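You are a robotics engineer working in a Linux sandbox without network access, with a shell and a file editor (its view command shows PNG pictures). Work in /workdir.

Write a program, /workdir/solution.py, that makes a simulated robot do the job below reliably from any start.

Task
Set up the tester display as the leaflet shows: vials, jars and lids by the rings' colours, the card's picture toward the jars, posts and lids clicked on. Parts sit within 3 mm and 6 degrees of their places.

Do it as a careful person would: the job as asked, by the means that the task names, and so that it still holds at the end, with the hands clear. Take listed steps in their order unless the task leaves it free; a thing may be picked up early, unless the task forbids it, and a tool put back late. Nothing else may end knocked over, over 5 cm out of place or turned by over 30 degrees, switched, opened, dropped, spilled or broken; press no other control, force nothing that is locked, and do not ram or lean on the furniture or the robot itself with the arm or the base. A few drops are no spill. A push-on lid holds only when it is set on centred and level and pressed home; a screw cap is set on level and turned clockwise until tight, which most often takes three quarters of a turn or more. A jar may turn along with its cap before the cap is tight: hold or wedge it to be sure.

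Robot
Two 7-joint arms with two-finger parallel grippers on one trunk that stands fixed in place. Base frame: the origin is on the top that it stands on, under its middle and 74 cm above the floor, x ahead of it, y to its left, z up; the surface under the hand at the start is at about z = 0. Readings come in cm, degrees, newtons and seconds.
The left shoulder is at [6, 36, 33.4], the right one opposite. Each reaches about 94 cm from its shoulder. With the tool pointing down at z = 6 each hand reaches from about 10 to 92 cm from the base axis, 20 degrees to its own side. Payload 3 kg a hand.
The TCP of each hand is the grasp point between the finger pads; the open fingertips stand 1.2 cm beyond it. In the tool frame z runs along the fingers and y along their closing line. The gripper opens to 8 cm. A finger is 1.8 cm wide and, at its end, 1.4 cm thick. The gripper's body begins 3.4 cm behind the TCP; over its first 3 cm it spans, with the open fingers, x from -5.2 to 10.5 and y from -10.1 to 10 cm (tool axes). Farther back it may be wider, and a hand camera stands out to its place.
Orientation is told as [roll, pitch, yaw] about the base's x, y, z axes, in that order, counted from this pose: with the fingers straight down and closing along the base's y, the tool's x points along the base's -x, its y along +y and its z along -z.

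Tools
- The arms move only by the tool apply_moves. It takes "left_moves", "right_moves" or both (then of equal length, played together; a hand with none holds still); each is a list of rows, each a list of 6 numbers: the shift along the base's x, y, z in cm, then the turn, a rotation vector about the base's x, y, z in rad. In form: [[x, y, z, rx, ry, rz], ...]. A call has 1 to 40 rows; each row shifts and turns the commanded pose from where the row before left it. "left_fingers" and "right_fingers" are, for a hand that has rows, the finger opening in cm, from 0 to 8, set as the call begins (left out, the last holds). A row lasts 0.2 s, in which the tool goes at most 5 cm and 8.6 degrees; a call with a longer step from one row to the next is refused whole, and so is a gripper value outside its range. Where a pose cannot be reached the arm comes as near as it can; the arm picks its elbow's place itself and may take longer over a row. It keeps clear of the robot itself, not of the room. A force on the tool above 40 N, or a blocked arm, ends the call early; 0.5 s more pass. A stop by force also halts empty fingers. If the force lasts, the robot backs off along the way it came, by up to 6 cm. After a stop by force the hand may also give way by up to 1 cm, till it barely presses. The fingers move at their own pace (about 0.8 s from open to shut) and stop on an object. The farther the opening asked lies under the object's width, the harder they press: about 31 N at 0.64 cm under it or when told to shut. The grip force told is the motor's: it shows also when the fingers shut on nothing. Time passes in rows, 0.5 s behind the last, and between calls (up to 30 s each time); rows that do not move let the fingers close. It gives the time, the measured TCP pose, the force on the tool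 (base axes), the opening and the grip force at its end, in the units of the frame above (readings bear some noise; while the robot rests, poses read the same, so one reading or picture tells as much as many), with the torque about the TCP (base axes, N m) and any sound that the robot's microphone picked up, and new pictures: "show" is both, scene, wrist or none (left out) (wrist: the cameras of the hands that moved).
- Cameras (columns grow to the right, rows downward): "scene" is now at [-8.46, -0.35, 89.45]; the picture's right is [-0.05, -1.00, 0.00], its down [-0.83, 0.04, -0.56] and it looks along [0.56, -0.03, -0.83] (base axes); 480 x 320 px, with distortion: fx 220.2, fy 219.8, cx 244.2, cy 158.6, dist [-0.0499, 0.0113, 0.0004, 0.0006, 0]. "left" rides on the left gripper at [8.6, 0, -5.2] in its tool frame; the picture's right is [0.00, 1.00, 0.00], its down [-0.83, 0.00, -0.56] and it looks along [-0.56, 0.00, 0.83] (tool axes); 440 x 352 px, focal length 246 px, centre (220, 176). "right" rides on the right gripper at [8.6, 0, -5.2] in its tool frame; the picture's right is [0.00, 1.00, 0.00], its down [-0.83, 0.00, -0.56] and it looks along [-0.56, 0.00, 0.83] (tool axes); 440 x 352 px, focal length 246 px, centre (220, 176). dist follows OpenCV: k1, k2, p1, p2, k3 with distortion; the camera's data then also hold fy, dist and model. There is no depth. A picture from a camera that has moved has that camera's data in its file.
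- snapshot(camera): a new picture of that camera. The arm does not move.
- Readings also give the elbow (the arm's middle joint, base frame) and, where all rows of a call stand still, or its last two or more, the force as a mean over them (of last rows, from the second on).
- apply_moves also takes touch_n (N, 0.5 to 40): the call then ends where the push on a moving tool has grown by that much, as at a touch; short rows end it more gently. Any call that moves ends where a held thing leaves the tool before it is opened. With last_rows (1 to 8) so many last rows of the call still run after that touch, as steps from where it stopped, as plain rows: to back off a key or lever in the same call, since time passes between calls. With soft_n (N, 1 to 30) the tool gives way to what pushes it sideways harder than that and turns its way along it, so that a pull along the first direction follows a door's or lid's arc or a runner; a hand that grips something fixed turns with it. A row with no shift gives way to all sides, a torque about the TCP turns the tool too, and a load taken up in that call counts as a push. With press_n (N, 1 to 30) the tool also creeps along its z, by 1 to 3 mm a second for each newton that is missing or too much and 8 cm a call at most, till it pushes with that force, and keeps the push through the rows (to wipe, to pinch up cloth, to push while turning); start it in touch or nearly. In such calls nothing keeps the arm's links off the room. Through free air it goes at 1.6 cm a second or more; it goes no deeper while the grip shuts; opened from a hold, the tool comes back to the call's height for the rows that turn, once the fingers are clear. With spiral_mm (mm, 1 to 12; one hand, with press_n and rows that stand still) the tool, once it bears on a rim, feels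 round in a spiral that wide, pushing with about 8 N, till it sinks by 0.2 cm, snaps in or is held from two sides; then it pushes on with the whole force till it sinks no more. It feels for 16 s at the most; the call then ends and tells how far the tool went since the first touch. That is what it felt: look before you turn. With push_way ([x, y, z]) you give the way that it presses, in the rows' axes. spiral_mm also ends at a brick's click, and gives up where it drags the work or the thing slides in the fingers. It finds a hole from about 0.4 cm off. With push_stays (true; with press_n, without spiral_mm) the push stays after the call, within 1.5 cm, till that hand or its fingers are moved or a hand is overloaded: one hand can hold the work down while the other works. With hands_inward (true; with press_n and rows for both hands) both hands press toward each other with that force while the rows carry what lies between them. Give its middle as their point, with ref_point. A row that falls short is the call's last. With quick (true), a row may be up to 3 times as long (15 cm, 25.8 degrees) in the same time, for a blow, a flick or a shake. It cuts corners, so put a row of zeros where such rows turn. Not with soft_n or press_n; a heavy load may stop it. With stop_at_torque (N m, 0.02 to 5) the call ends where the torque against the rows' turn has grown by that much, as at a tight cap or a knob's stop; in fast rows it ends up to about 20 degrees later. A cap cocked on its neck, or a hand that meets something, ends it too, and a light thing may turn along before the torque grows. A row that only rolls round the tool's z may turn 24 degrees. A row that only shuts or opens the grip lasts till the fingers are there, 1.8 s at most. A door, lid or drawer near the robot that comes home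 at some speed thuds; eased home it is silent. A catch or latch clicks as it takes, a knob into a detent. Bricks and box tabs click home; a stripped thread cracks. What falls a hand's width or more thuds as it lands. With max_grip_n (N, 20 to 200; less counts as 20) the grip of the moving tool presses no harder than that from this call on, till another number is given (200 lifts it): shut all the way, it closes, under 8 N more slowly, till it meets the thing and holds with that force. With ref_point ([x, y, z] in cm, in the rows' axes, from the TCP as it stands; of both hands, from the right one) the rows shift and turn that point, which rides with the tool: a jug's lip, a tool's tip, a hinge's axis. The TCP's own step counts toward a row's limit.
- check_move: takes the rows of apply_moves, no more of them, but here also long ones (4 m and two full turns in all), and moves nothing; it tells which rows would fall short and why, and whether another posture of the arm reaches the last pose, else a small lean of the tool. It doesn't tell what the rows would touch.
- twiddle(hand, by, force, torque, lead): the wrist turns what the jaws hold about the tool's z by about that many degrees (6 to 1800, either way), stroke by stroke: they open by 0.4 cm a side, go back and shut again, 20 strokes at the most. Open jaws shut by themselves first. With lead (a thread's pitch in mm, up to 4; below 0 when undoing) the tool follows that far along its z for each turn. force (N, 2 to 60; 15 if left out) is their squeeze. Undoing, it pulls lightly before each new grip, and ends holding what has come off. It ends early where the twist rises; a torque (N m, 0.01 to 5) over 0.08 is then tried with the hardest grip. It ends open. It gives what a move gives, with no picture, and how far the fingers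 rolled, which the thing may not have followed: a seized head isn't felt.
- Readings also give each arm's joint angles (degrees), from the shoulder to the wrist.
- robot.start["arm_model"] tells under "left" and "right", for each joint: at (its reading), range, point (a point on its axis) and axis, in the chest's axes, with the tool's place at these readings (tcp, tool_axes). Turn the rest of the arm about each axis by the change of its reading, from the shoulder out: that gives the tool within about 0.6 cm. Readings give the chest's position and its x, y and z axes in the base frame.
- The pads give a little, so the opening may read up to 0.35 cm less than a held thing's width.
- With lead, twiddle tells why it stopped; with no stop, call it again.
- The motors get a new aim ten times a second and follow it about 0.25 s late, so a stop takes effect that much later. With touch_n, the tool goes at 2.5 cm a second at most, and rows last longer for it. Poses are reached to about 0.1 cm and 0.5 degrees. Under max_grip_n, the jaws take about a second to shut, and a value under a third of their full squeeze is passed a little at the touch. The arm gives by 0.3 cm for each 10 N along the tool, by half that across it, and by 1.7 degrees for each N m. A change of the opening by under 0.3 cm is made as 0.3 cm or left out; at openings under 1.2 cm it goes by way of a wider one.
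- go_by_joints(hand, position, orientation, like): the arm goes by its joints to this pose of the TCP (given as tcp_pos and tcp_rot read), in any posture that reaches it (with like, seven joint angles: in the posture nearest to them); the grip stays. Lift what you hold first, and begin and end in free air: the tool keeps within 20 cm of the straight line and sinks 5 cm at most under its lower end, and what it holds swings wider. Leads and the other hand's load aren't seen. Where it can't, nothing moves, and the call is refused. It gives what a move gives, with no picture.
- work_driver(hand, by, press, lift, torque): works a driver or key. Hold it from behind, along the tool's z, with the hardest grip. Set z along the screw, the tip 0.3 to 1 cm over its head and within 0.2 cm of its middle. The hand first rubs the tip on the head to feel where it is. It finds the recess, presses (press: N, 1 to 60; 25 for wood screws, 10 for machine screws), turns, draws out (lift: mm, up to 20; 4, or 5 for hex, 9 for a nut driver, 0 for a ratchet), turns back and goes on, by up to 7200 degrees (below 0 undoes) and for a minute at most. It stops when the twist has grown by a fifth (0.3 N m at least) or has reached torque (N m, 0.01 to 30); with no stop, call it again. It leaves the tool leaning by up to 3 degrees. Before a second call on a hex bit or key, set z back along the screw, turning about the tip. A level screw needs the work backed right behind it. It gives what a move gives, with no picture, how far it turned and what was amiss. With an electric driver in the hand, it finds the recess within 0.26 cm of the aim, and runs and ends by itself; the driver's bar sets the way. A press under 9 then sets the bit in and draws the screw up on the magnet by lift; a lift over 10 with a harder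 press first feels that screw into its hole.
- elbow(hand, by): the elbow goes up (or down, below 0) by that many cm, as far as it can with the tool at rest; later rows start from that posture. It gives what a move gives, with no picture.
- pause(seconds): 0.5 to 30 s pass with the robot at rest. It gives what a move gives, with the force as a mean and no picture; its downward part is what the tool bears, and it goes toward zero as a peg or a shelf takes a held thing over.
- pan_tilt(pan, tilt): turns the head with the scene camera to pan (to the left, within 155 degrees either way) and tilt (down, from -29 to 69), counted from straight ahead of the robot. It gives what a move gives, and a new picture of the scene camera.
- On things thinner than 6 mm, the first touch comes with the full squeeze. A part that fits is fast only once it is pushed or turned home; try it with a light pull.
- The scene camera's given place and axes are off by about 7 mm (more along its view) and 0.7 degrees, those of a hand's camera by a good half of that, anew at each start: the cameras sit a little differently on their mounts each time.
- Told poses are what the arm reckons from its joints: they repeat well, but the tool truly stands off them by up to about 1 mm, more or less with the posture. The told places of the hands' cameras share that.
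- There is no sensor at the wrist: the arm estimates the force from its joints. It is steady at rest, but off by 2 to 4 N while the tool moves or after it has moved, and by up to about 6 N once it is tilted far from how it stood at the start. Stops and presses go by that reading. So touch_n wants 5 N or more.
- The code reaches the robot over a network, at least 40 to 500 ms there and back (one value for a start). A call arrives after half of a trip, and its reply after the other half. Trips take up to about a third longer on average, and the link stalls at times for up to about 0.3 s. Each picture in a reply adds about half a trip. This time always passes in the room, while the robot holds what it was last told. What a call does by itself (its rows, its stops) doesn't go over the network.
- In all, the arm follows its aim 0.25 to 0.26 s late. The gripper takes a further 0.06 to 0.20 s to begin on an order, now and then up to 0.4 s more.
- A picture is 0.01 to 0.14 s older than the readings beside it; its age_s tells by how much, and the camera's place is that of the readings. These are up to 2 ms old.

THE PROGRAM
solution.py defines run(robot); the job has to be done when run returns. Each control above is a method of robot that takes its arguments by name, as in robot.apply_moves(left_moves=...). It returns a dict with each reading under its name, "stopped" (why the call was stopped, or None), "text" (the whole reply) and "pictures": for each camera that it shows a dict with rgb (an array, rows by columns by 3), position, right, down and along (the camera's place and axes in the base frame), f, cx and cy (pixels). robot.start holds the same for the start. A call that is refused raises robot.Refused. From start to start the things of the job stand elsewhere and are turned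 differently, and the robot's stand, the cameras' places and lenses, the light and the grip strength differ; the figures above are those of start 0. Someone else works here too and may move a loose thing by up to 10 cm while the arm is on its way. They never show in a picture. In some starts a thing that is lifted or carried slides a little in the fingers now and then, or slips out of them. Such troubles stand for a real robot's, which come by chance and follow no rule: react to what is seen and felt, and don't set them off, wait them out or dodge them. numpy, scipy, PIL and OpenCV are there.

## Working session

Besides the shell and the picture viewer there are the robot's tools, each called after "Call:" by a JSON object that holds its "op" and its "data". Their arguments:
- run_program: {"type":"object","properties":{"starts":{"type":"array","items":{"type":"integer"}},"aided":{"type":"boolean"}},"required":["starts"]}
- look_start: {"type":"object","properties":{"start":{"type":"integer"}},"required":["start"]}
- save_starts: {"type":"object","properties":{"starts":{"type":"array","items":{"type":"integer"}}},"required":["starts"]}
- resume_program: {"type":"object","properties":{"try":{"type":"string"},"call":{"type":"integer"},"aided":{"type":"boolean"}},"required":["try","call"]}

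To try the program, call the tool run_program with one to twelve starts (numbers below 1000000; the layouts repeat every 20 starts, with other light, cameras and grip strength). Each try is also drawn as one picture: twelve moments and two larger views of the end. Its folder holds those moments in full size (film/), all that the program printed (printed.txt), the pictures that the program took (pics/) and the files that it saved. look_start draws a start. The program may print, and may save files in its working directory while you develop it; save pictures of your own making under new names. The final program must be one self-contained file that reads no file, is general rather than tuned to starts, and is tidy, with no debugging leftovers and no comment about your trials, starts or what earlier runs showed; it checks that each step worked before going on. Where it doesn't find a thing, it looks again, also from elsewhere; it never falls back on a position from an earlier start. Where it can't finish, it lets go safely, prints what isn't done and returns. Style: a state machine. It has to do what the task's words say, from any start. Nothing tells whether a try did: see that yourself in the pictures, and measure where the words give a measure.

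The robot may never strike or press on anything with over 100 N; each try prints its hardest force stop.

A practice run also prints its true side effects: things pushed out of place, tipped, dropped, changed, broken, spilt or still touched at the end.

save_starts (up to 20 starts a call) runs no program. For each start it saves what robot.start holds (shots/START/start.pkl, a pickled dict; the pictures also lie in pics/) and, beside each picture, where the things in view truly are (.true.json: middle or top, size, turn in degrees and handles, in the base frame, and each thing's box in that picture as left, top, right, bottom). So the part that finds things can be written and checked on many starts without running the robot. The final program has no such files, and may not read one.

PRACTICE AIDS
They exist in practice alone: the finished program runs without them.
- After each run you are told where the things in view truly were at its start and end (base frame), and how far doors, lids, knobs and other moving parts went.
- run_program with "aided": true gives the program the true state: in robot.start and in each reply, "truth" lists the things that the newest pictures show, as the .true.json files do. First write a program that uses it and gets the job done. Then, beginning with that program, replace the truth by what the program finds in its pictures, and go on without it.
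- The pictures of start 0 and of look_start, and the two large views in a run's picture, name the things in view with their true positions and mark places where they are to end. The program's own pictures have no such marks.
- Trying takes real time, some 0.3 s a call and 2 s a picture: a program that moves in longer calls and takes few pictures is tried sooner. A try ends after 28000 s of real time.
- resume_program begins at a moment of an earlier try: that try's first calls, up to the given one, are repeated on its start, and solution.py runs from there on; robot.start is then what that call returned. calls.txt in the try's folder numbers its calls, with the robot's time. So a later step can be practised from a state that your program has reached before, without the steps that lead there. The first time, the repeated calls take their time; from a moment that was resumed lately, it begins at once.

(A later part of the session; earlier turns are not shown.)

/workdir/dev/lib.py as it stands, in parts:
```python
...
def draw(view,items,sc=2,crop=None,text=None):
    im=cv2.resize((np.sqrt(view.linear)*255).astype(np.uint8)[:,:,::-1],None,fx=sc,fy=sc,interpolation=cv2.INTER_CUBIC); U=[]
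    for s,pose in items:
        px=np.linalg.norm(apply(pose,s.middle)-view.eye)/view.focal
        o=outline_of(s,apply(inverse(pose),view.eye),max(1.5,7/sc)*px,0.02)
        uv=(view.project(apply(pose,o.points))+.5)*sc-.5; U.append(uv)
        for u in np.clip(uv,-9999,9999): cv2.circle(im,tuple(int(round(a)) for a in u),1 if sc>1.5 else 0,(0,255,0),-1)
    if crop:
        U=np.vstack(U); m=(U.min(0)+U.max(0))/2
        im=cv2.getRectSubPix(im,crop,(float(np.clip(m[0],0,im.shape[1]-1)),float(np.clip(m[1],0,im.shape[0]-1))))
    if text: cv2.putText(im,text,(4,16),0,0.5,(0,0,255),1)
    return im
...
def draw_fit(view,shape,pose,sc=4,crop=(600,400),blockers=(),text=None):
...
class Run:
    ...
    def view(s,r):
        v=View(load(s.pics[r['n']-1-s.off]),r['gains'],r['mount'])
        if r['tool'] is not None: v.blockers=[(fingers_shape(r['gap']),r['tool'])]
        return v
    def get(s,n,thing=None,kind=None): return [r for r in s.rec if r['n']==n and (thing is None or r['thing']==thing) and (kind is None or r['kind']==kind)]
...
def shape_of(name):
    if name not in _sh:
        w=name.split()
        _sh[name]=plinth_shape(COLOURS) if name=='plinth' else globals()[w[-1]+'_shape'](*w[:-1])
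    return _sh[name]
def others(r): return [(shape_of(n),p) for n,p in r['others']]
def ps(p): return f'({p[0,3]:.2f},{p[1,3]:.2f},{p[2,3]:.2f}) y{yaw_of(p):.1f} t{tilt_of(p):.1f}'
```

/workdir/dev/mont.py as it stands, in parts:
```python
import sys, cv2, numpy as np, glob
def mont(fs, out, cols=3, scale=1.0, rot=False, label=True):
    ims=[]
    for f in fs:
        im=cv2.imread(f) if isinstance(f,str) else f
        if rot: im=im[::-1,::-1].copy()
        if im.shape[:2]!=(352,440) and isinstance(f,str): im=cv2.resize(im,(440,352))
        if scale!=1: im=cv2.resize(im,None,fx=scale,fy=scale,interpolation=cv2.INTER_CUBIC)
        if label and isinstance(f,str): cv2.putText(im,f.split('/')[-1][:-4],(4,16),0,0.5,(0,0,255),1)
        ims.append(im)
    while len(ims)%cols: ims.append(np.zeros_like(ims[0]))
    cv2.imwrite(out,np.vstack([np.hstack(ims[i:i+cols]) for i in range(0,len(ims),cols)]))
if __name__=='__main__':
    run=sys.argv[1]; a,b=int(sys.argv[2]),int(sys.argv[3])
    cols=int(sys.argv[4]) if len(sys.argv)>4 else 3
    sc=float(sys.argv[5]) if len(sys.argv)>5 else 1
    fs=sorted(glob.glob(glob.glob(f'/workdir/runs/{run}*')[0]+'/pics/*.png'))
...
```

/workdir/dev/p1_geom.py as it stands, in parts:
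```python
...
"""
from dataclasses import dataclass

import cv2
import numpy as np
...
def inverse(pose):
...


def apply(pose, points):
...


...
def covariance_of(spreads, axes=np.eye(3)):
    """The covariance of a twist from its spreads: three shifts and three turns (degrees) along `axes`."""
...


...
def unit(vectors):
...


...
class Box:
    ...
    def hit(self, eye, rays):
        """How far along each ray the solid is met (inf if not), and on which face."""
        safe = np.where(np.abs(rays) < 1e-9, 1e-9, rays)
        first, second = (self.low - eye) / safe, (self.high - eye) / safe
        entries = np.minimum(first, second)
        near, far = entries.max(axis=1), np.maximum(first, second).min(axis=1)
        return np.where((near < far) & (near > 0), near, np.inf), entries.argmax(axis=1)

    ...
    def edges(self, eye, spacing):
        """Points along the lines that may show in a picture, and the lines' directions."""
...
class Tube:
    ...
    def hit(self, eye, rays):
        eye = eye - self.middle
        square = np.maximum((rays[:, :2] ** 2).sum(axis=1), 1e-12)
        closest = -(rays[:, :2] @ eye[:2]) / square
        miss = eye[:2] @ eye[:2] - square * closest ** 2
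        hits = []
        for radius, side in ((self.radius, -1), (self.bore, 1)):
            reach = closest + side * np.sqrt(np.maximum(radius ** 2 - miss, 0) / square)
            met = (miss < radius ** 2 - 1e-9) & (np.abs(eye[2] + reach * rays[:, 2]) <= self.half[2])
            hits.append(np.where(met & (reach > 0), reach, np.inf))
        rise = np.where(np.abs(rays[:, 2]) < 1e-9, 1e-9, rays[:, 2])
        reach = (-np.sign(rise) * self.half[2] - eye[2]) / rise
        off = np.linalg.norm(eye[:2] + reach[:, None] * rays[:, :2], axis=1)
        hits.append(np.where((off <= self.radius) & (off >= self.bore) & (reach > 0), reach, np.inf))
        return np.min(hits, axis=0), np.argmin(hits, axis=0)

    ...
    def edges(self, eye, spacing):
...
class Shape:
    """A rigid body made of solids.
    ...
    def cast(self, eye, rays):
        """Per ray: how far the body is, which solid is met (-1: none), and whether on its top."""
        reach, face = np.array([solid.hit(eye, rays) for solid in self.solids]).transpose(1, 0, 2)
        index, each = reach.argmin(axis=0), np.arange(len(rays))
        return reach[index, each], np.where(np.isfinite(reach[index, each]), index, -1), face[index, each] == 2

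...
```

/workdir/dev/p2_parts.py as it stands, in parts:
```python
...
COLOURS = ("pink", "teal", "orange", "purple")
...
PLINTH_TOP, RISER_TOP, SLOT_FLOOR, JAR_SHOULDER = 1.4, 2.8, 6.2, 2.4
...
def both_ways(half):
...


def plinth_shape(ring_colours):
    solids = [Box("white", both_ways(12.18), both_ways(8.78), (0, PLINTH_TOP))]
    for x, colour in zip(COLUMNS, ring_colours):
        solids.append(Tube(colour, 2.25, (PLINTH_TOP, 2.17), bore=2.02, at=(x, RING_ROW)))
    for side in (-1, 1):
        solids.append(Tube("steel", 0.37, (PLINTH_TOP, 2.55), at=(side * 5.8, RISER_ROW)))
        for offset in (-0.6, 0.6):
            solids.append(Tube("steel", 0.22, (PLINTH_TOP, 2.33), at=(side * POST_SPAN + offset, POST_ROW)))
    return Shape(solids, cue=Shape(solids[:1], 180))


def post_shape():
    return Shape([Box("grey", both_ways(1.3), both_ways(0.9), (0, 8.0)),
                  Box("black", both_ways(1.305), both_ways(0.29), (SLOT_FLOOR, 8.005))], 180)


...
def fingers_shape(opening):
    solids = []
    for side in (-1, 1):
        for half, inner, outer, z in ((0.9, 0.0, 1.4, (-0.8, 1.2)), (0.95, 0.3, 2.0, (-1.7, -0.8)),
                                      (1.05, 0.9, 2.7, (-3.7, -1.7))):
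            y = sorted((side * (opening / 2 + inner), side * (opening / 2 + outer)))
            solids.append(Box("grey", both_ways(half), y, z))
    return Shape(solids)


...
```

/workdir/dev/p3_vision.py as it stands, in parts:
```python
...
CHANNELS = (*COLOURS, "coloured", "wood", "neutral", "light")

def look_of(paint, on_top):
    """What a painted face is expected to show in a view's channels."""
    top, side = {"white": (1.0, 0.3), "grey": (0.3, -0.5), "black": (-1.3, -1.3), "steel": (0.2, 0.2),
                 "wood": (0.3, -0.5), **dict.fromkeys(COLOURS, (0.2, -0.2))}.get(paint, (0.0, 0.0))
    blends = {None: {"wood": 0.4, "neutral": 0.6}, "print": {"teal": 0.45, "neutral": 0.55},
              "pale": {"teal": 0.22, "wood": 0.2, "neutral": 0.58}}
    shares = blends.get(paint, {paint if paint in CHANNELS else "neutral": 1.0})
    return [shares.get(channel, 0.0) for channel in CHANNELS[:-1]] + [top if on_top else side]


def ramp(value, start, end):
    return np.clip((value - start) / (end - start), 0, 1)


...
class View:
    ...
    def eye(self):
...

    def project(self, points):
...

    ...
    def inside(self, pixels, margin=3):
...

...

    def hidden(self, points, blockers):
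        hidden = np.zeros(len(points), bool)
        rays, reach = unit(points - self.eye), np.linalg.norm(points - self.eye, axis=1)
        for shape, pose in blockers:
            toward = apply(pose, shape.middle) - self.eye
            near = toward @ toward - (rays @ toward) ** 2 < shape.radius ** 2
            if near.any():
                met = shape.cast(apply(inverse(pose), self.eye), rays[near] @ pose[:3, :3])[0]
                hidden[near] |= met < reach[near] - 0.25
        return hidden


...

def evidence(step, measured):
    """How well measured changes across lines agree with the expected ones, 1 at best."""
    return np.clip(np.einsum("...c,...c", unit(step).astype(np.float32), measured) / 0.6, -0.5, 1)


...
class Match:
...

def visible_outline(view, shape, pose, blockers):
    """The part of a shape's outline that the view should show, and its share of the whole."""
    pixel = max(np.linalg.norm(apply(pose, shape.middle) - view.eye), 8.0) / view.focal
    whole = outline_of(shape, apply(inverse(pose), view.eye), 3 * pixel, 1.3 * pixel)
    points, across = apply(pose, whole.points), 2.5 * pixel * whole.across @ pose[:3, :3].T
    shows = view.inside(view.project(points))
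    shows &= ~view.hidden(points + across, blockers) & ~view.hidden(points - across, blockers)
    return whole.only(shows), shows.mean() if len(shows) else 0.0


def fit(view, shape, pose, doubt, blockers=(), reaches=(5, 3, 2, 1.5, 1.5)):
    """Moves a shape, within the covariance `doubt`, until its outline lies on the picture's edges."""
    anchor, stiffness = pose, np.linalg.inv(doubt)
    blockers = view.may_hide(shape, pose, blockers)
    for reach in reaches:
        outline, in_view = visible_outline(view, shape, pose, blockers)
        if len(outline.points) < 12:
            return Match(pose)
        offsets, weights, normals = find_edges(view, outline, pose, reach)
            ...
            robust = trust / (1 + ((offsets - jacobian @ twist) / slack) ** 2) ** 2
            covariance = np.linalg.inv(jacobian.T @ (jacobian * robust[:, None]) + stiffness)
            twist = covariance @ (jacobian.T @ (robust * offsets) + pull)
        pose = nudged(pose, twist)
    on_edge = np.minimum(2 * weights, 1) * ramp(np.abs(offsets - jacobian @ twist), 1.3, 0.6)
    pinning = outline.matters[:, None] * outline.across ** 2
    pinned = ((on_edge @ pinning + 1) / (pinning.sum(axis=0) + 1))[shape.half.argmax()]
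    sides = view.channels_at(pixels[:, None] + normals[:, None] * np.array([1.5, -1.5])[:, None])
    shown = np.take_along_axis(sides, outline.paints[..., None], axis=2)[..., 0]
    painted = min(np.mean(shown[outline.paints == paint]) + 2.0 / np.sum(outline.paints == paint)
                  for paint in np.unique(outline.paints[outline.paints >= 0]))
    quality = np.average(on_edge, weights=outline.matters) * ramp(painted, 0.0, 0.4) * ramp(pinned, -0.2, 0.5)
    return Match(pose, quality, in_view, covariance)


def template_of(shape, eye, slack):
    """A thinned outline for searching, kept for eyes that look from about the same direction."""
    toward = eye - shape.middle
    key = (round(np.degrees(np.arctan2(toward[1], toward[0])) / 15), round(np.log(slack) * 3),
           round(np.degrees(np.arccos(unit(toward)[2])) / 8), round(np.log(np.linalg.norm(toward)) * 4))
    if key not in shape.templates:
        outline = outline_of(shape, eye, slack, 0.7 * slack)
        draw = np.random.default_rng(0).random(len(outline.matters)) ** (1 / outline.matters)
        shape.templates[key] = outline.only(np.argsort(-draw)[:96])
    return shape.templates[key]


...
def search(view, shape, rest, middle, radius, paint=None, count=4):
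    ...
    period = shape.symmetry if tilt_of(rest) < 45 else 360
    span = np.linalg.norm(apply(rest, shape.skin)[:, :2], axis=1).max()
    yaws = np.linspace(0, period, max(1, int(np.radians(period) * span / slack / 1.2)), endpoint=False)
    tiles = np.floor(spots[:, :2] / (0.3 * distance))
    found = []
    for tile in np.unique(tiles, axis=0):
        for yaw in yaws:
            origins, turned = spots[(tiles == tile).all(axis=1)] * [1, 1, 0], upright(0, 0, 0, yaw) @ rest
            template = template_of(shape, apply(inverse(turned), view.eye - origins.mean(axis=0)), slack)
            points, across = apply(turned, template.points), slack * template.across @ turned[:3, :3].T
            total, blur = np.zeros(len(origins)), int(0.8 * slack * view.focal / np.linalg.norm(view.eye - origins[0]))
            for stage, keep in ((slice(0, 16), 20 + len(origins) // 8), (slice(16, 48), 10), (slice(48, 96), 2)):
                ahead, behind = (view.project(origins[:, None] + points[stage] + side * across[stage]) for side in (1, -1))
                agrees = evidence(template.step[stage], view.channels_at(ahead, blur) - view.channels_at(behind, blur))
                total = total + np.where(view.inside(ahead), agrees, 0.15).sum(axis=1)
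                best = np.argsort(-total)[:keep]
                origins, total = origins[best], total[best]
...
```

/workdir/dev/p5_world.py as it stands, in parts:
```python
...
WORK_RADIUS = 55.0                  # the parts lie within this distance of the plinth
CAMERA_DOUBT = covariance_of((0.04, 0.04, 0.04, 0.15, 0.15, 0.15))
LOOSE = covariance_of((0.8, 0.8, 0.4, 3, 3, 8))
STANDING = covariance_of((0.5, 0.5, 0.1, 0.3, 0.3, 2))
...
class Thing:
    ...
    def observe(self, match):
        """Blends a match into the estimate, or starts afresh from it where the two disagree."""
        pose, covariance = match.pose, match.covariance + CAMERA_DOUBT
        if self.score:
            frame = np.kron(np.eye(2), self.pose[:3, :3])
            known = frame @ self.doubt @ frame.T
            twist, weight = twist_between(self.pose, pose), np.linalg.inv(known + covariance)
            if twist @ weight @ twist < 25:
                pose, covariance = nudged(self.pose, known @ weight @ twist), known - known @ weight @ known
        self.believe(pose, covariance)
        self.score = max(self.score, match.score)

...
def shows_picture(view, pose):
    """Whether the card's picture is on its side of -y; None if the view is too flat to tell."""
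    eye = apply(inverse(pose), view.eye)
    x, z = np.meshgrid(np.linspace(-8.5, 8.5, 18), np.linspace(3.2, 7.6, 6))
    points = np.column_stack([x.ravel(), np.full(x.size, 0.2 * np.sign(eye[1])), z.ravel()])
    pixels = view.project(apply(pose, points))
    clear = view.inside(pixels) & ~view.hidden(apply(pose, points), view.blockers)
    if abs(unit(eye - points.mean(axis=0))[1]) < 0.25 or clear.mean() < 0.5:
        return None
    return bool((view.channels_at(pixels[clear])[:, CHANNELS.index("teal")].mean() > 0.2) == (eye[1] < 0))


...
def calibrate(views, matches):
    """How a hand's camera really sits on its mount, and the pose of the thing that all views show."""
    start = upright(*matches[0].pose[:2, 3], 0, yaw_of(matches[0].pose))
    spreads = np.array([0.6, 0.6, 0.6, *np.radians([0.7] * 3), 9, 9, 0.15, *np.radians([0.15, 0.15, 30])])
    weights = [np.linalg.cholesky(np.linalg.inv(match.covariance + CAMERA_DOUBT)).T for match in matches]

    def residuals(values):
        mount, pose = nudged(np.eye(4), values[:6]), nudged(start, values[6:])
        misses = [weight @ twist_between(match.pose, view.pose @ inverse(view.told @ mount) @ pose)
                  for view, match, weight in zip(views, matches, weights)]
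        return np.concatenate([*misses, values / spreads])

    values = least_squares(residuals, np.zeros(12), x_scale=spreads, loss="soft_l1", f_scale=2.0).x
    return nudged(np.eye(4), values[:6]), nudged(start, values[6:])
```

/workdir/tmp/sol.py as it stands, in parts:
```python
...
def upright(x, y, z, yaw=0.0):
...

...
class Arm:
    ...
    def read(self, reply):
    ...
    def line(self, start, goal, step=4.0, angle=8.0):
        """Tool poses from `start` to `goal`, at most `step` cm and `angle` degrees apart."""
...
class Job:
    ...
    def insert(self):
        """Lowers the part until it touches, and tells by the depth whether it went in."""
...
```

```bash
cd /workdir; cp -r dev dev_v1; python3 - <<'E'
import re
def sub(p,a,b,n=1):
    s=open(p).read(); assert s.count(a)>=1,(p,a); open(p,'w').write(s.replace(a,b) if n==0 else s.replace(a,b,n))
g='dev/p1_geom.py'
sub(g,'''        return np.min(hits, axis=0), np.argmin(hits, axis=0)''','''        return np.min(hits, axis=0), np.where(np.argmin(hits, axis=0) == 2, 2, 0)''')
sub(g,'''        """How far along each ray the solid is met (inf if not), and on which face."""''','''        """How far along each ray the solid is met (inf if not), and the axis of the face met."""''')
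sub(g,'''        """Per ray: how far the body is, which solid is met (-1: none), and whether on its top."""''','''        """Per ray: how far the body is, which solid is met (-1: none), and the axis of the face met."""''')
sub(g,"face[index, each] == 2","face[index, each]")
p='dev/p2_parts.py'
sub(p,'''    return Shape([Box("grey", both_ways(1.3), both_ways(0.9), (0, 8.0)),
                  Box("black", both_ways(1.305), both_ways(0.29), (SLOT_FLOOR, 8.005))], 180)''',
'''    return Shape([Box("grey", both_ways(1.3), both_ways(0.9), (0, SLOT_FLOOR - 0.01)),
                  Box("shade", both_ways(1.3), both_ways(0.29), (SLOT_FLOOR - 0.02, SLOT_FLOOR)),
                  *(Box("grey", both_ways(1.3), y, (SLOT_FLOOR - 0.02, 8.0)) for y in ((-0.9, -0.29), (0.29, 0.9)))], 180)''')
sub(p,'''        for half, inner, outer, z in ((0.9, 0.0, 1.4, (-0.8, 1.2)), (0.95, 0.3, 2.0, (-1.7, -0.8)),
                                      (1.05, 0.9, 2.7, (-3.7, -1.7))):
            y = sorted((side * (opening / 2 + inner), side * (opening / 2 + outer)))
            solids.append(Box("grey", both_ways(half), y, z))''',
'''        for paint, half, inner, outer, z in (("black", 0.9, 0.0, 1.4, (-0.8, 1.2)), ("steel", 0.95, 0.3, 2.0, (-1.7, -0.8)),
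                                             ("steel", 1.05, 0.9, 2.7, (-3.7, -1.7))):
            y = sorted((side * (opening / 2 + inner), side * (opening / 2 + outer)))
            solids.append(Box(paint, both_ways(half), y, z))''')
sub(p,"both_ways(12.18), both_ways(8.78)","both_ways(12.2), both_ways(8.8)")
v='dev/p3_vision.py'
s=open(v).read()
a=s.index('def look_of'); b=s.index('def ramp')
s=s[:a]+'''@cache
def look_of(paint):
    """What a paint is expected to show in a view's channels: on a side, and on a face that looks up."""
    lights = {"white": (0.3, 1.0), "grey": (-0.5, 0.3), "shade": (-0.6, -0.6), "black": (-1.3, -1.3), "steel": (0.2, 0.2),
              "wood": (-0.5, 0.3), **dict.fromkeys(COLOURS, (-0.2, 0.2))}.get(paint, (0.0, 0.0))
    blends = {None: {"wood": 0.4, "neutral": 0.6}, "print": {"teal": 0.45, "neutral": 0.55},
              "pale": {"teal": 0.22, "wood": 0.2, "neutral": 0.58}}
    shares = blends.get(paint, {paint if paint in CHANNELS else "neutral": 1.0})
    return [[shares.get(channel, 0.0) for channel in CHANNELS[:-1]] + [light] for light in lights]


def looks_along(shape, pose, eye, rays):
    """How far off a posed shape is along each ray (inf beside it), and what the channels should show there."""
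    reach, index, face = shape.cast(apply(inverse(pose), eye), rays @ pose[:3, :3])
    upward = np.abs(pose[2, :3]).argmax()
    lit = face == (upward if shape.symmetry or upward == 2 else 0)
    looks = np.array([look_of(solid.paint) for solid in shape.solids] + [look_of(shape.ground)])
    return reach, looks[index, lit.astype(int)]


'''+s[b:]
a=s.index('    def hidden(self'); b=s.index('def evidence')
s=s[:a]+'''    def meets(self, points, bodies):
        """On the rays through these points: how far behind each the nearest body is, and its look."""
        rays, reach = unit(points - self.eye), np.linalg.norm(points - self.eye, axis=1)
        nearest, looks = np.full(len(points), np.inf), np.zeros((len(points), len(CHANNELS)))
        for shape, pose in bodies:
            toward = apply(pose, shape.middle) - self.eye
            near = np.flatnonzero(toward @ toward - (rays @ toward) ** 2 < shape.radius ** 2)
            if len(near):
                met, look = looks_along(shape, pose, self.eye, rays[near])
                nearer = met < nearest[near]
                nearest[near[nearer]], looks[near[nearer]] = met[nearer], look[nearer]
        return nearest - reach, looks


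@dataclass
class Outline:
    """Points on the lines that a shape shows to an eye, in the shape's frame."""
    points: np.ndarray
    across: np.ndarray      # unit vectors across the lines, square to the line of sight
    length: np.ndarray      # less than 1 for foreshortened lines
    looks: np.ndarray       # what the channels should show on either side
    own: np.ndarray         # whether that side lies on the shape

    @property
    def step(self):
        return self.looks[:, 0] - self.looks[:, 1]

    @property
    def matters(self):
        return np.minimum((self.step ** 2).sum(axis=1), 1) * self.length

    def only(self, keep):
        return Outline(*(values[keep] for values in vars(self).values()))

    def distinct(self):
        return self.only(((self.step ** 2).sum(axis=1) > 0.12) & (self.matters > 0.03))


def outline_of(shape, pose, eye, spacing, blur):
    points, tangents = shape.edges(apply(inverse(pose), eye), spacing)
    sights = points - apply(inverse(pose), eye)
    across = np.cross(unit(sights), tangents)
    across, length = unit(across), np.linalg.norm(across, axis=1)

    def either_side(offset):
        rays = unit(sights[:, None] + across[:, None] * [[offset], [-offset]]).reshape(-1, 3)
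        met, looks = looks_along(shape, pose, eye, rays @ pose[:3, :3].T)
        return met.reshape(-1, 2) - np.linalg.norm(sights, axis=1)[:, None], looks.reshape(-1, 2, len(CHANNELS))

    behind, sharp = either_side(0.015)
    shows = (np.abs(behind).min(axis=1) < 0.3) & (behind.max(axis=1) > -0.1)
    points, sights, across, length, sharp = (values[shows] for values in (points, sights, across, length, sharp))
    behind, looks = either_side(blur)
    outline = Outline(points, across, length, looks, np.isfinite(behind))
    return outline.only(((sharp[:, 0] - sharp[:, 1] - 0.5 * outline.step) * outline.step).sum(axis=1) > 0).distinct()


'''+s[b:]
a=s.index('def visible_outline'); b=s.index('def fit(')
s=s[:a]+'''def visible_outline(view, shape, pose, bodies):
    """The part of a shape's outline that the view should show among the bodies, and its share of the whole."""
    pixel = max(np.linalg.norm(apply(pose, shape.middle) - view.eye), 8.0) / view.focal
    whole = outline_of(shape, pose, view.eye, 3 * pixel, 1.3 * pixel)
    sides = whole.points[:, None] + whole.across[:, None] * [[2.5 * pixel], [-2.5 * pixel]]
    behind, backdrop = view.meets(apply(pose, sides).reshape(-1, 3), bodies)
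    behind, backdrop = behind.reshape(-1, 2), backdrop.reshape(whole.looks.shape)
    whole.looks = np.where((np.isfinite(behind) & ~whole.own)[..., None], backdrop, whole.looks)
    shows = view.inside(view.project(apply(pose, whole.points))) & (behind.min(axis=1) > -0.25)
    return whole.only(shows).distinct(), shows.mean() if len(shows) else 0.0


def bias_of(view, shape, pose):
    """The covariance of what no number of edge points averages out: blur, shading and the camera's own error."""
    sight = apply(pose, shape.middle) - view.eye
    distance, size = np.linalg.norm(sight), np.sort(shape.half)[1:].mean()
    edge = 0.01 + 0.25 * distance / view.focal
    about_middle = covariance_of([0.03 + 0.003 * distance] * 3 + [0.1 + np.degrees(edge / size)] * 3)
    about_middle[:3, :3] += np.outer(sight, sight) * (edge / size) ** 2
    to_origin = np.eye(6)
    to_origin[:3, 3:] = np.cross(np.eye(3), pose[:3, :3] @ shape.middle)
    return to_origin @ about_middle @ to_origin.T


'''+s[b:]
s=s.replace('''    shown = np.take_along_axis(sides, outline.paints[..., None], axis=2)[..., 0]
    painted = min(np.mean(shown[outline.paints == paint]) + 2.0 / np.sum(outline.paints == paint)
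                  for paint in np.unique(outline.paints[outline.paints >= 0]))
''','''    paints = outline.looks[outline.own][:, :-1].argmax(axis=1)
    shown = sides[outline.own][np.arange(len(paints)), paints]
    painted = min(np.mean(shown[paints == paint]) + 2.0 / np.sum(paints == paint) for paint in np.unique(paints))
''')
s=s.replace("return Match(pose, quality, in_view, covariance)","return Match(pose, quality, in_view, covariance + bias_of(view, shape, pose))")
s=s.replace('''def template_of(shape, eye, slack):
    """A thinned outline for searching, kept for eyes that look from about the same direction."""
    toward = eye - shape.middle
    key = (round(''','''def template_of(shape, pose, eye, slack):
    """A thinned outline for searching, kept for eyes that look from about the same direction."""
    toward = apply(inverse(pose), eye) - shape.middle
    key = (np.abs(pose[2, :3]).argmax(), round(''')
s=s.replace("outline = outline_of(shape, eye, slack, 0.7 * slack)","outline = outline_of(shape, pose, eye, slack, 0.7 * slack)")
s=s.replace("template = template_of(shape, apply(inverse(turned), view.eye - origins.mean(axis=0)), slack)","template = template_of(shape, turned, view.eye - origins.mean(axis=0), slack)")
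open(v,'w').write(s)
sub(g,"from dataclasses import dataclass\n","from dataclasses import dataclass\nfrom functools import cache\n")
w='dev/p5_world.py'
sub(w,"clear = view.inside(pixels) & ~view.hidden(apply(pose, points), view.blockers)","clear = view.inside(pixels) & (view.meets(apply(pose, points), view.blockers)[0] > 0)")
sub(w,"CAMERA_DOUBT = covariance_of((0.04, 0.04, 0.04, 0.15, 0.15, 0.15))\n","")
sub(w,"match.covariance + CAMERA_DOUBT","match.covariance",0)
sub(w,"9, 9, 0.15, *np.radians([0.15, 0.15, 30])]","9, 9, 0.04, *np.radians([0.1, 0.1, 30])]")
sub('dev/lib.py',"o=outline_of(s,apply(inverse(pose),view.eye),max(1.5,7/sc)*px,0.02)","o=outline_of(s,pose,view.eye,max(1.5,7/sc)*px,0.02)")
E
python3 - <<'E'
import numpy as np
# sign check of to_origin: rotation w about the middle moves the origin by w x (origin - middle) = m x w
m=np.array([1.,2,3]); w=np.array([.3,-.2,.5]); print(np.cross(m,w), np.cross(np.eye(3),m)@w)
E
cat > tmp/v.py <<'E'
import sys; sys.path.insert(0,'/workdir/dev')
from lib import *
R=Run('012'); ims=[]
for n,th,sc in ((14,'post',3),(15,'post',2),(16,'post',1.3),(17,'post',2.5),(41,'post',2.5),(40,'post',1.3),(121,'orange vial',2),(120,'orange vial',2),(159,'purple jar',2)):
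    r=[x for x in R.get(n,th) if x['target']][0]; v=R.view(r); t=time.time()
    m=fit(v,shape_of(th),r['pose'],LOOSE,others(r)); print(n,th,round(r['q'],2),round(m.quality,2),round(m.in_view,2),ps(m.pose),np.sqrt(np.diag(m.covariance))*[1,1,1,57,57,57],round(time.time()-t,3))
    ims.append(draw_fit(v,shape_of(th),m.pose,sc,(500,420),others(r),f'{n} {th} {m.quality:.2f}'))
mont(ims,'/workdir/tmp/m.png',3)
E
python3 tmp/v.py
```

```text
[ 1.6  0.4 -0.8] [ 1.6  0.4 -0.8]
14 post 0.66 0.75 1.0 (51.96,35.41,0.41) y92.3 t0.3 [0.11 0.15 0.25 0.84 0.81 0.98] 0.029
15 post 0.52 0.72 1.0 (51.95,35.42,0.59) y90.4 t0.5 [0.09 0.12 0.12 0.67 0.63 0.72] 0.028
16 post 0.75 0.92 0.57 (59.45,6.83,3.17) y-70.5 t0.9 [0.08 0.1  0.08 0.7  0.58 1.32] 0.032
17 post 0.26 0.82 0.94 (59.46,6.64,0.94) y-70.5 t0.3 [0.11 0.15 0.21 0.79 0.74 0.87] 0.023
41 post 0.42 0.76 0.95 (64.24,-6.45,1.12) y-70.3 t0.6 [0.11 0.14 0.2  0.8  0.73 0.91] 0.023
40 post 0.67 0.9 0.57 (64.15,-6.47,3.41) y-70.1 t0.2 [0.08 0.1  0.08 0.67 0.57 1.16] 0.031
121 orange vial 0.09 0.74 0.51 (57.33,-4.04,4.20) y94.4 t3.2 [0.08 0.15 0.11 1.25 0.84 4.44] 0.025
120 orange vial 0.87 0.84 0.67 (57.37,-4.37,6.11) y96.6 t1.2 [0.07 0.12 0.07 0.8  0.66 6.41] 0.031
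159 purple jar 0.73 0.66 0.88 (52.85,-11.97,2.93) y13.2 t1.3 [0.11 0.07 0.08 0.77 0.74 3.22] 0.032
```

View /workdir/tmp/m.png

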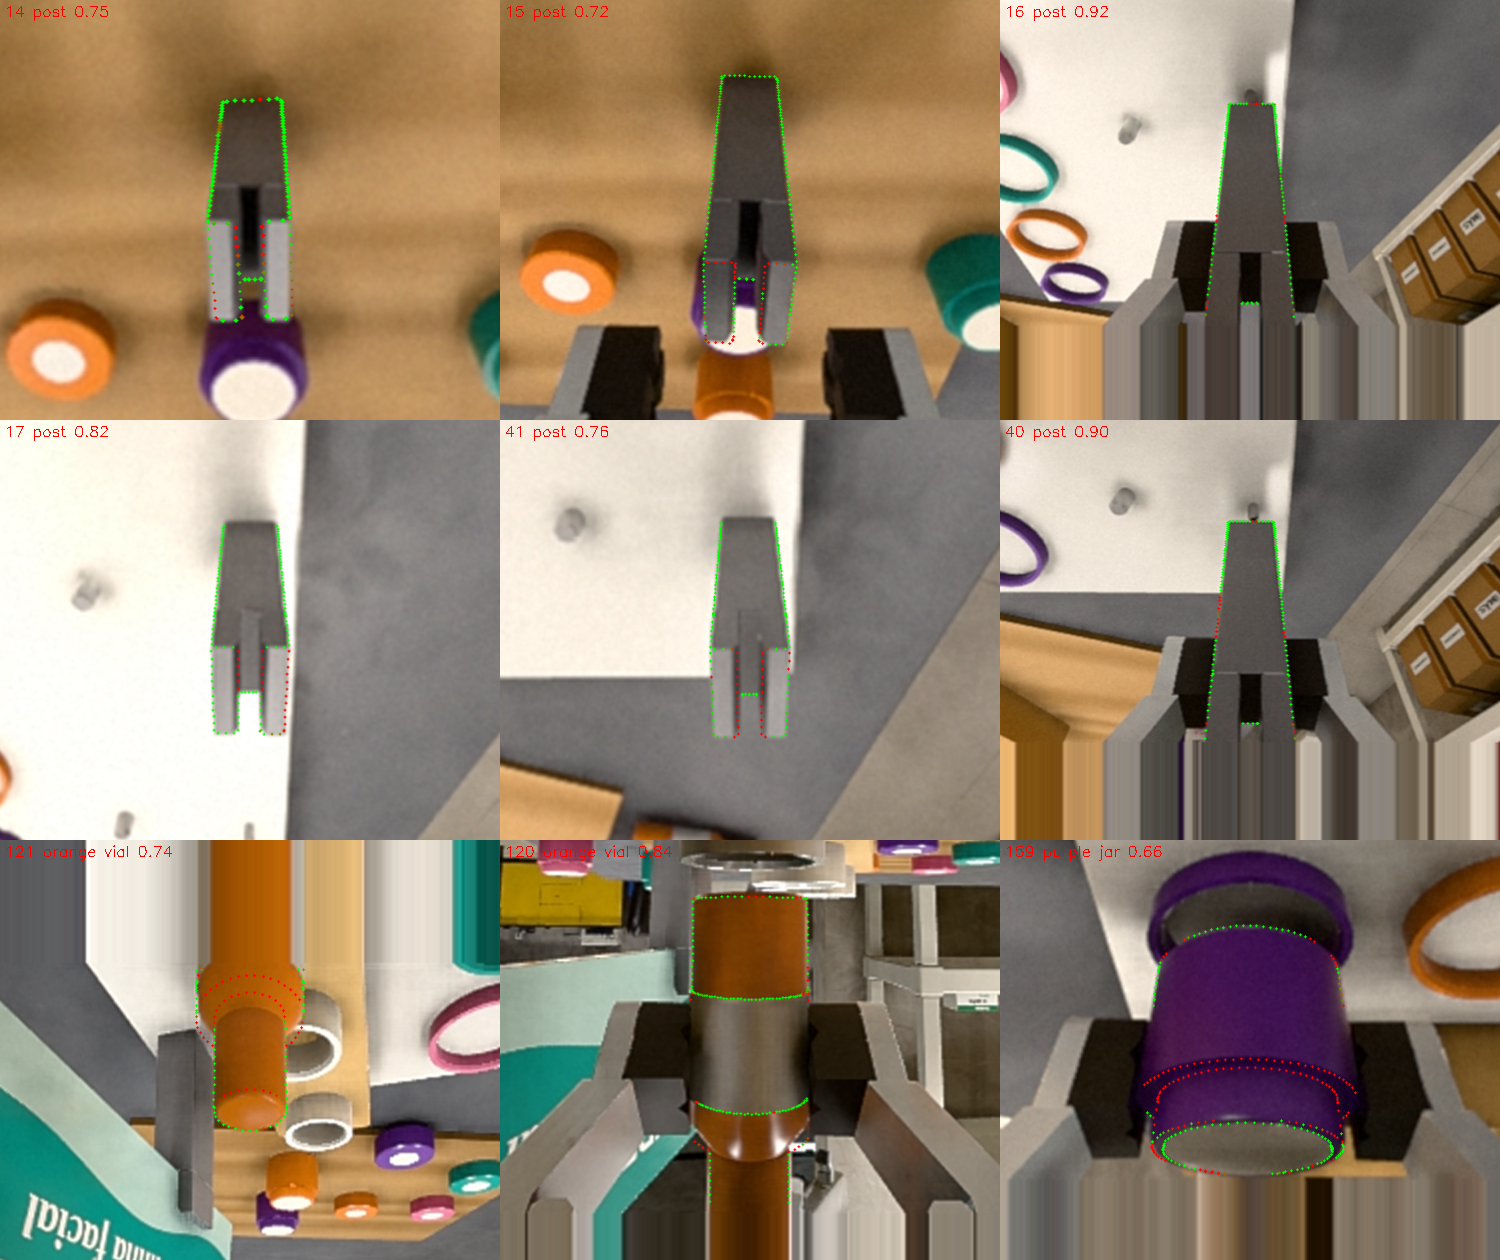

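```bash
cd /workdir; cat > tmp/v.py <<'E'
import sys; sys.path.insert(0,'/workdir/dev')
from lib import *
R=Run('012'); ims=[]
def prof(n,th,rr=(-2.2,2.2),zz=(-0.5,7)):
    r=[x for x in R.get(n,th) if x['target']][0]; v=R.view(r)
    m=fit(v,shape_of(th),r['pose'],LOOSE,others(r)); P=m.pose
    e=apply(inverse(P),v.eye); P=P@upright(0,0,0,np.degrees(np.arctan2(e[1],e[0]))); D=np.hypot(*e[:2])
    k=80; ys=np.arange(*rr,1/k); zs=np.arange(zz[1],zz[0],-1/k); Y,Z=np.meshgrid(ys,zs)
    a=np.clip(np.abs(Y)/D,0,.9); pts=np.stack([np.abs(Y)*a,Y*np.sqrt(1-a*a),Z],-1)
    uv=v.project(apply(P,pts)).astype(np.float32)
    im=cv2.remap((v.linear**.4*255).astype(np.uint8)[:,:,::-1].copy(),uv,None,cv2.INTER_CUBIC)
    for z in np.arange(0,zz[1],.5):
        y=int((zz[1]-z)*k); cv2.line(im,(0,y),(20,y),(0,0,255),1); cv2.putText(im,f'{z}',(22,y+4),0,.35,(0,0,255))
        for yy in np.arange(-2,2.1,.5): cv2.circle(im,(int((yy-rr[0])*k),y),1,(0,255,0),-1)
    cv2.putText(im,f'{n}',(150,14),0,.5,(0,0,255)); return im
mont([prof(120,'orange vial'),prof(119,'orange vial'),prof(146,'teal vial'),prof(147,'teal vial'),prof(148,'teal vial'),prof(157,'purple jar'),prof(158,'purple jar'),prof(159,'purple jar'),prof(160,'purple jar'),prof(161,'teal jar')],'/workdir/tmp/m.png',5)
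E
python3 tmp/v.py
```

```text
(no output)
```

View /workdir/tmp/m.png

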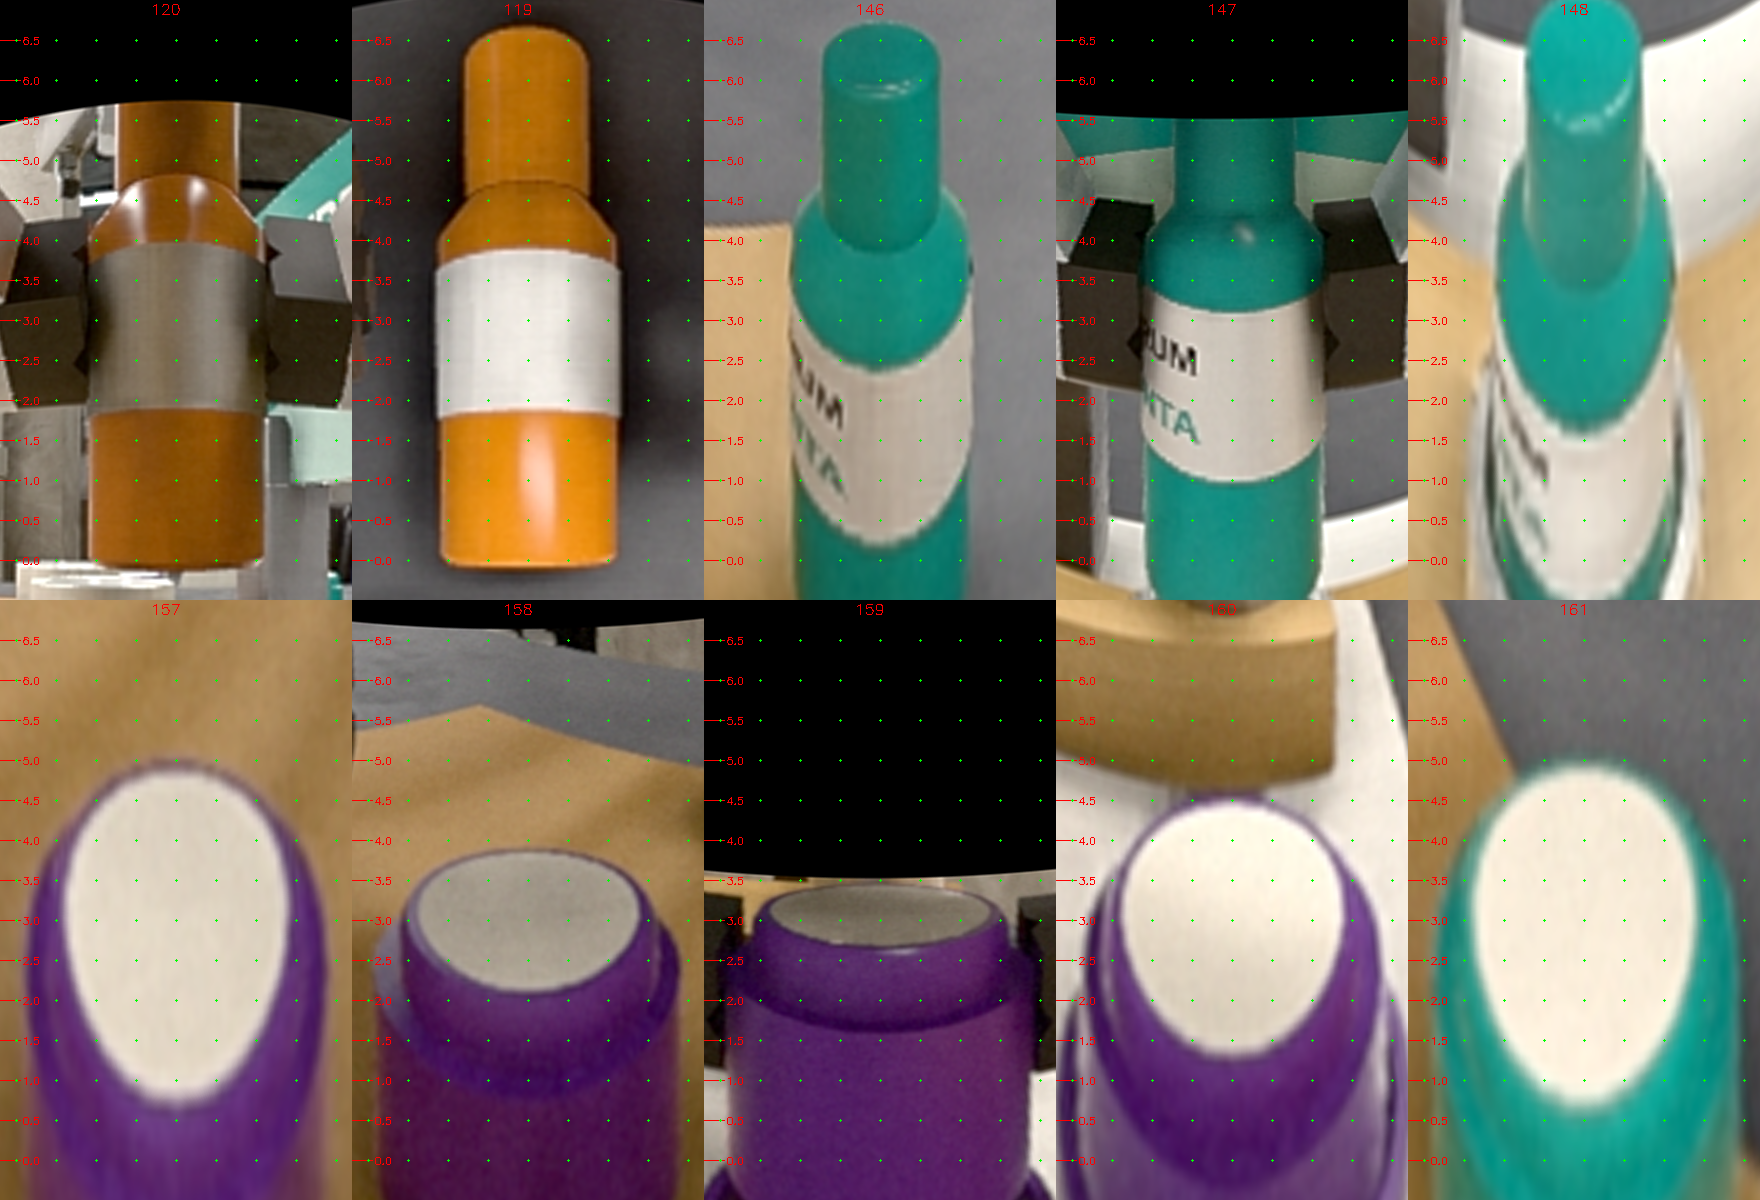

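```bash
cd /workdir; grep -rhoi "[^.;|]*commanded[^.;|]*" runs/*/printed.txt runs/*/calls.txt runs/*/log.txt 2>/dev/null | sort | uniq -c | sort -rn | head; grep -rhi "short\|out of reach" runs/00*/printed.txt | head -5 | cut -c1-700; head -5 runs/012_start0/calls.txt | cut -c1-300; ls runs/012_start0 | grep -v state
```

```text
     10  the commanded pose is now the measured one
      7  the commanded pose now lies on the row's line, as far along as the tool got 
      5  the commanded pose is now the measured one 
      4  the commanded pose now lies on the row's line, as far along as the tool got {}
      2  the commanded pose now lies on the row's line, as far along as the tool got"] ['stopped', 'text', 't', "left joints allow a turn about the tool's z of", 'stopped in row 5 (left hand)', 'truth', 'pictures']
      1 A: commanded persists?
      1  the commanded pose now lies on the row's line, as far along as the tool got"] ['stopped', 'text', 't', "left joints allow a turn about the tool's z of", 'stopped in row 9 (left hand)', 'truth', 'pictures']
      1  the commanded pose now lies on the row's line, as far along as the tool got"] ['stopped', 'text', 't', "left joints allow a turn about the tool's z of", 'stopped in row 6 (left hand)', 'truth', 'pictures']
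{'stopped': None, 'text': 'left hand would fall short: row 3 (row 3: joint 4 at its end (1 is at the shoulder); short by 19.3 cm and 0.0 degrees; no clear posture reaches the last pose from here)', 'left hand would fall short': 'row 3 (row 3: joint 4 at its end (1 is at the shoulder); short by 19.3 cm and 0.0 degrees; no clear posture reaches the last pose from here)', 'truth': [{'name': 'display plinth', 'centre': [55.2, -2.2, 1.3], 'size': [24.4, 17.6, 2.6], 'yaw': -70.0, 'tilt': 0, 'foot_top_z': [0.0, 2.6]}, {'name': 'display riser', 'centre': [48.0, -27.7, 2.6], 'size': [21.6, 4.4, 4.0], 'yaw': 134.0, 'tilt': 0, 'foot_top_z': [0.6, 4.6]}, {'name': 'header card', 'centre': [36.2, -32.5, 4
    | ['left hand out of reach, approached as far as the arm can: row 5 (row 5: the arm would meet the other arm; short by 1.2 cm and 3.0 degrees)', "left joints allow a turn about the tool's z of: [230.0, -150.0]"]
left hand would fall short: row 2, 3 (row 2: joint 2, 7 at its end (1 is at the shoulder); short by 0.1 cm and 11.0 degrees; no clear posture reaches the last pose from here) 0.6805524826049805
1 1.2 s apply_moves
2 3.7 s go_by_joints
3 4.7 s apply_moves
4 7.5 s go_by_joints
5 7.6 s snapshot
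calls.txt
film
film.png
log.txt
pics
printed.txt
rec.pkl
solution.py
```

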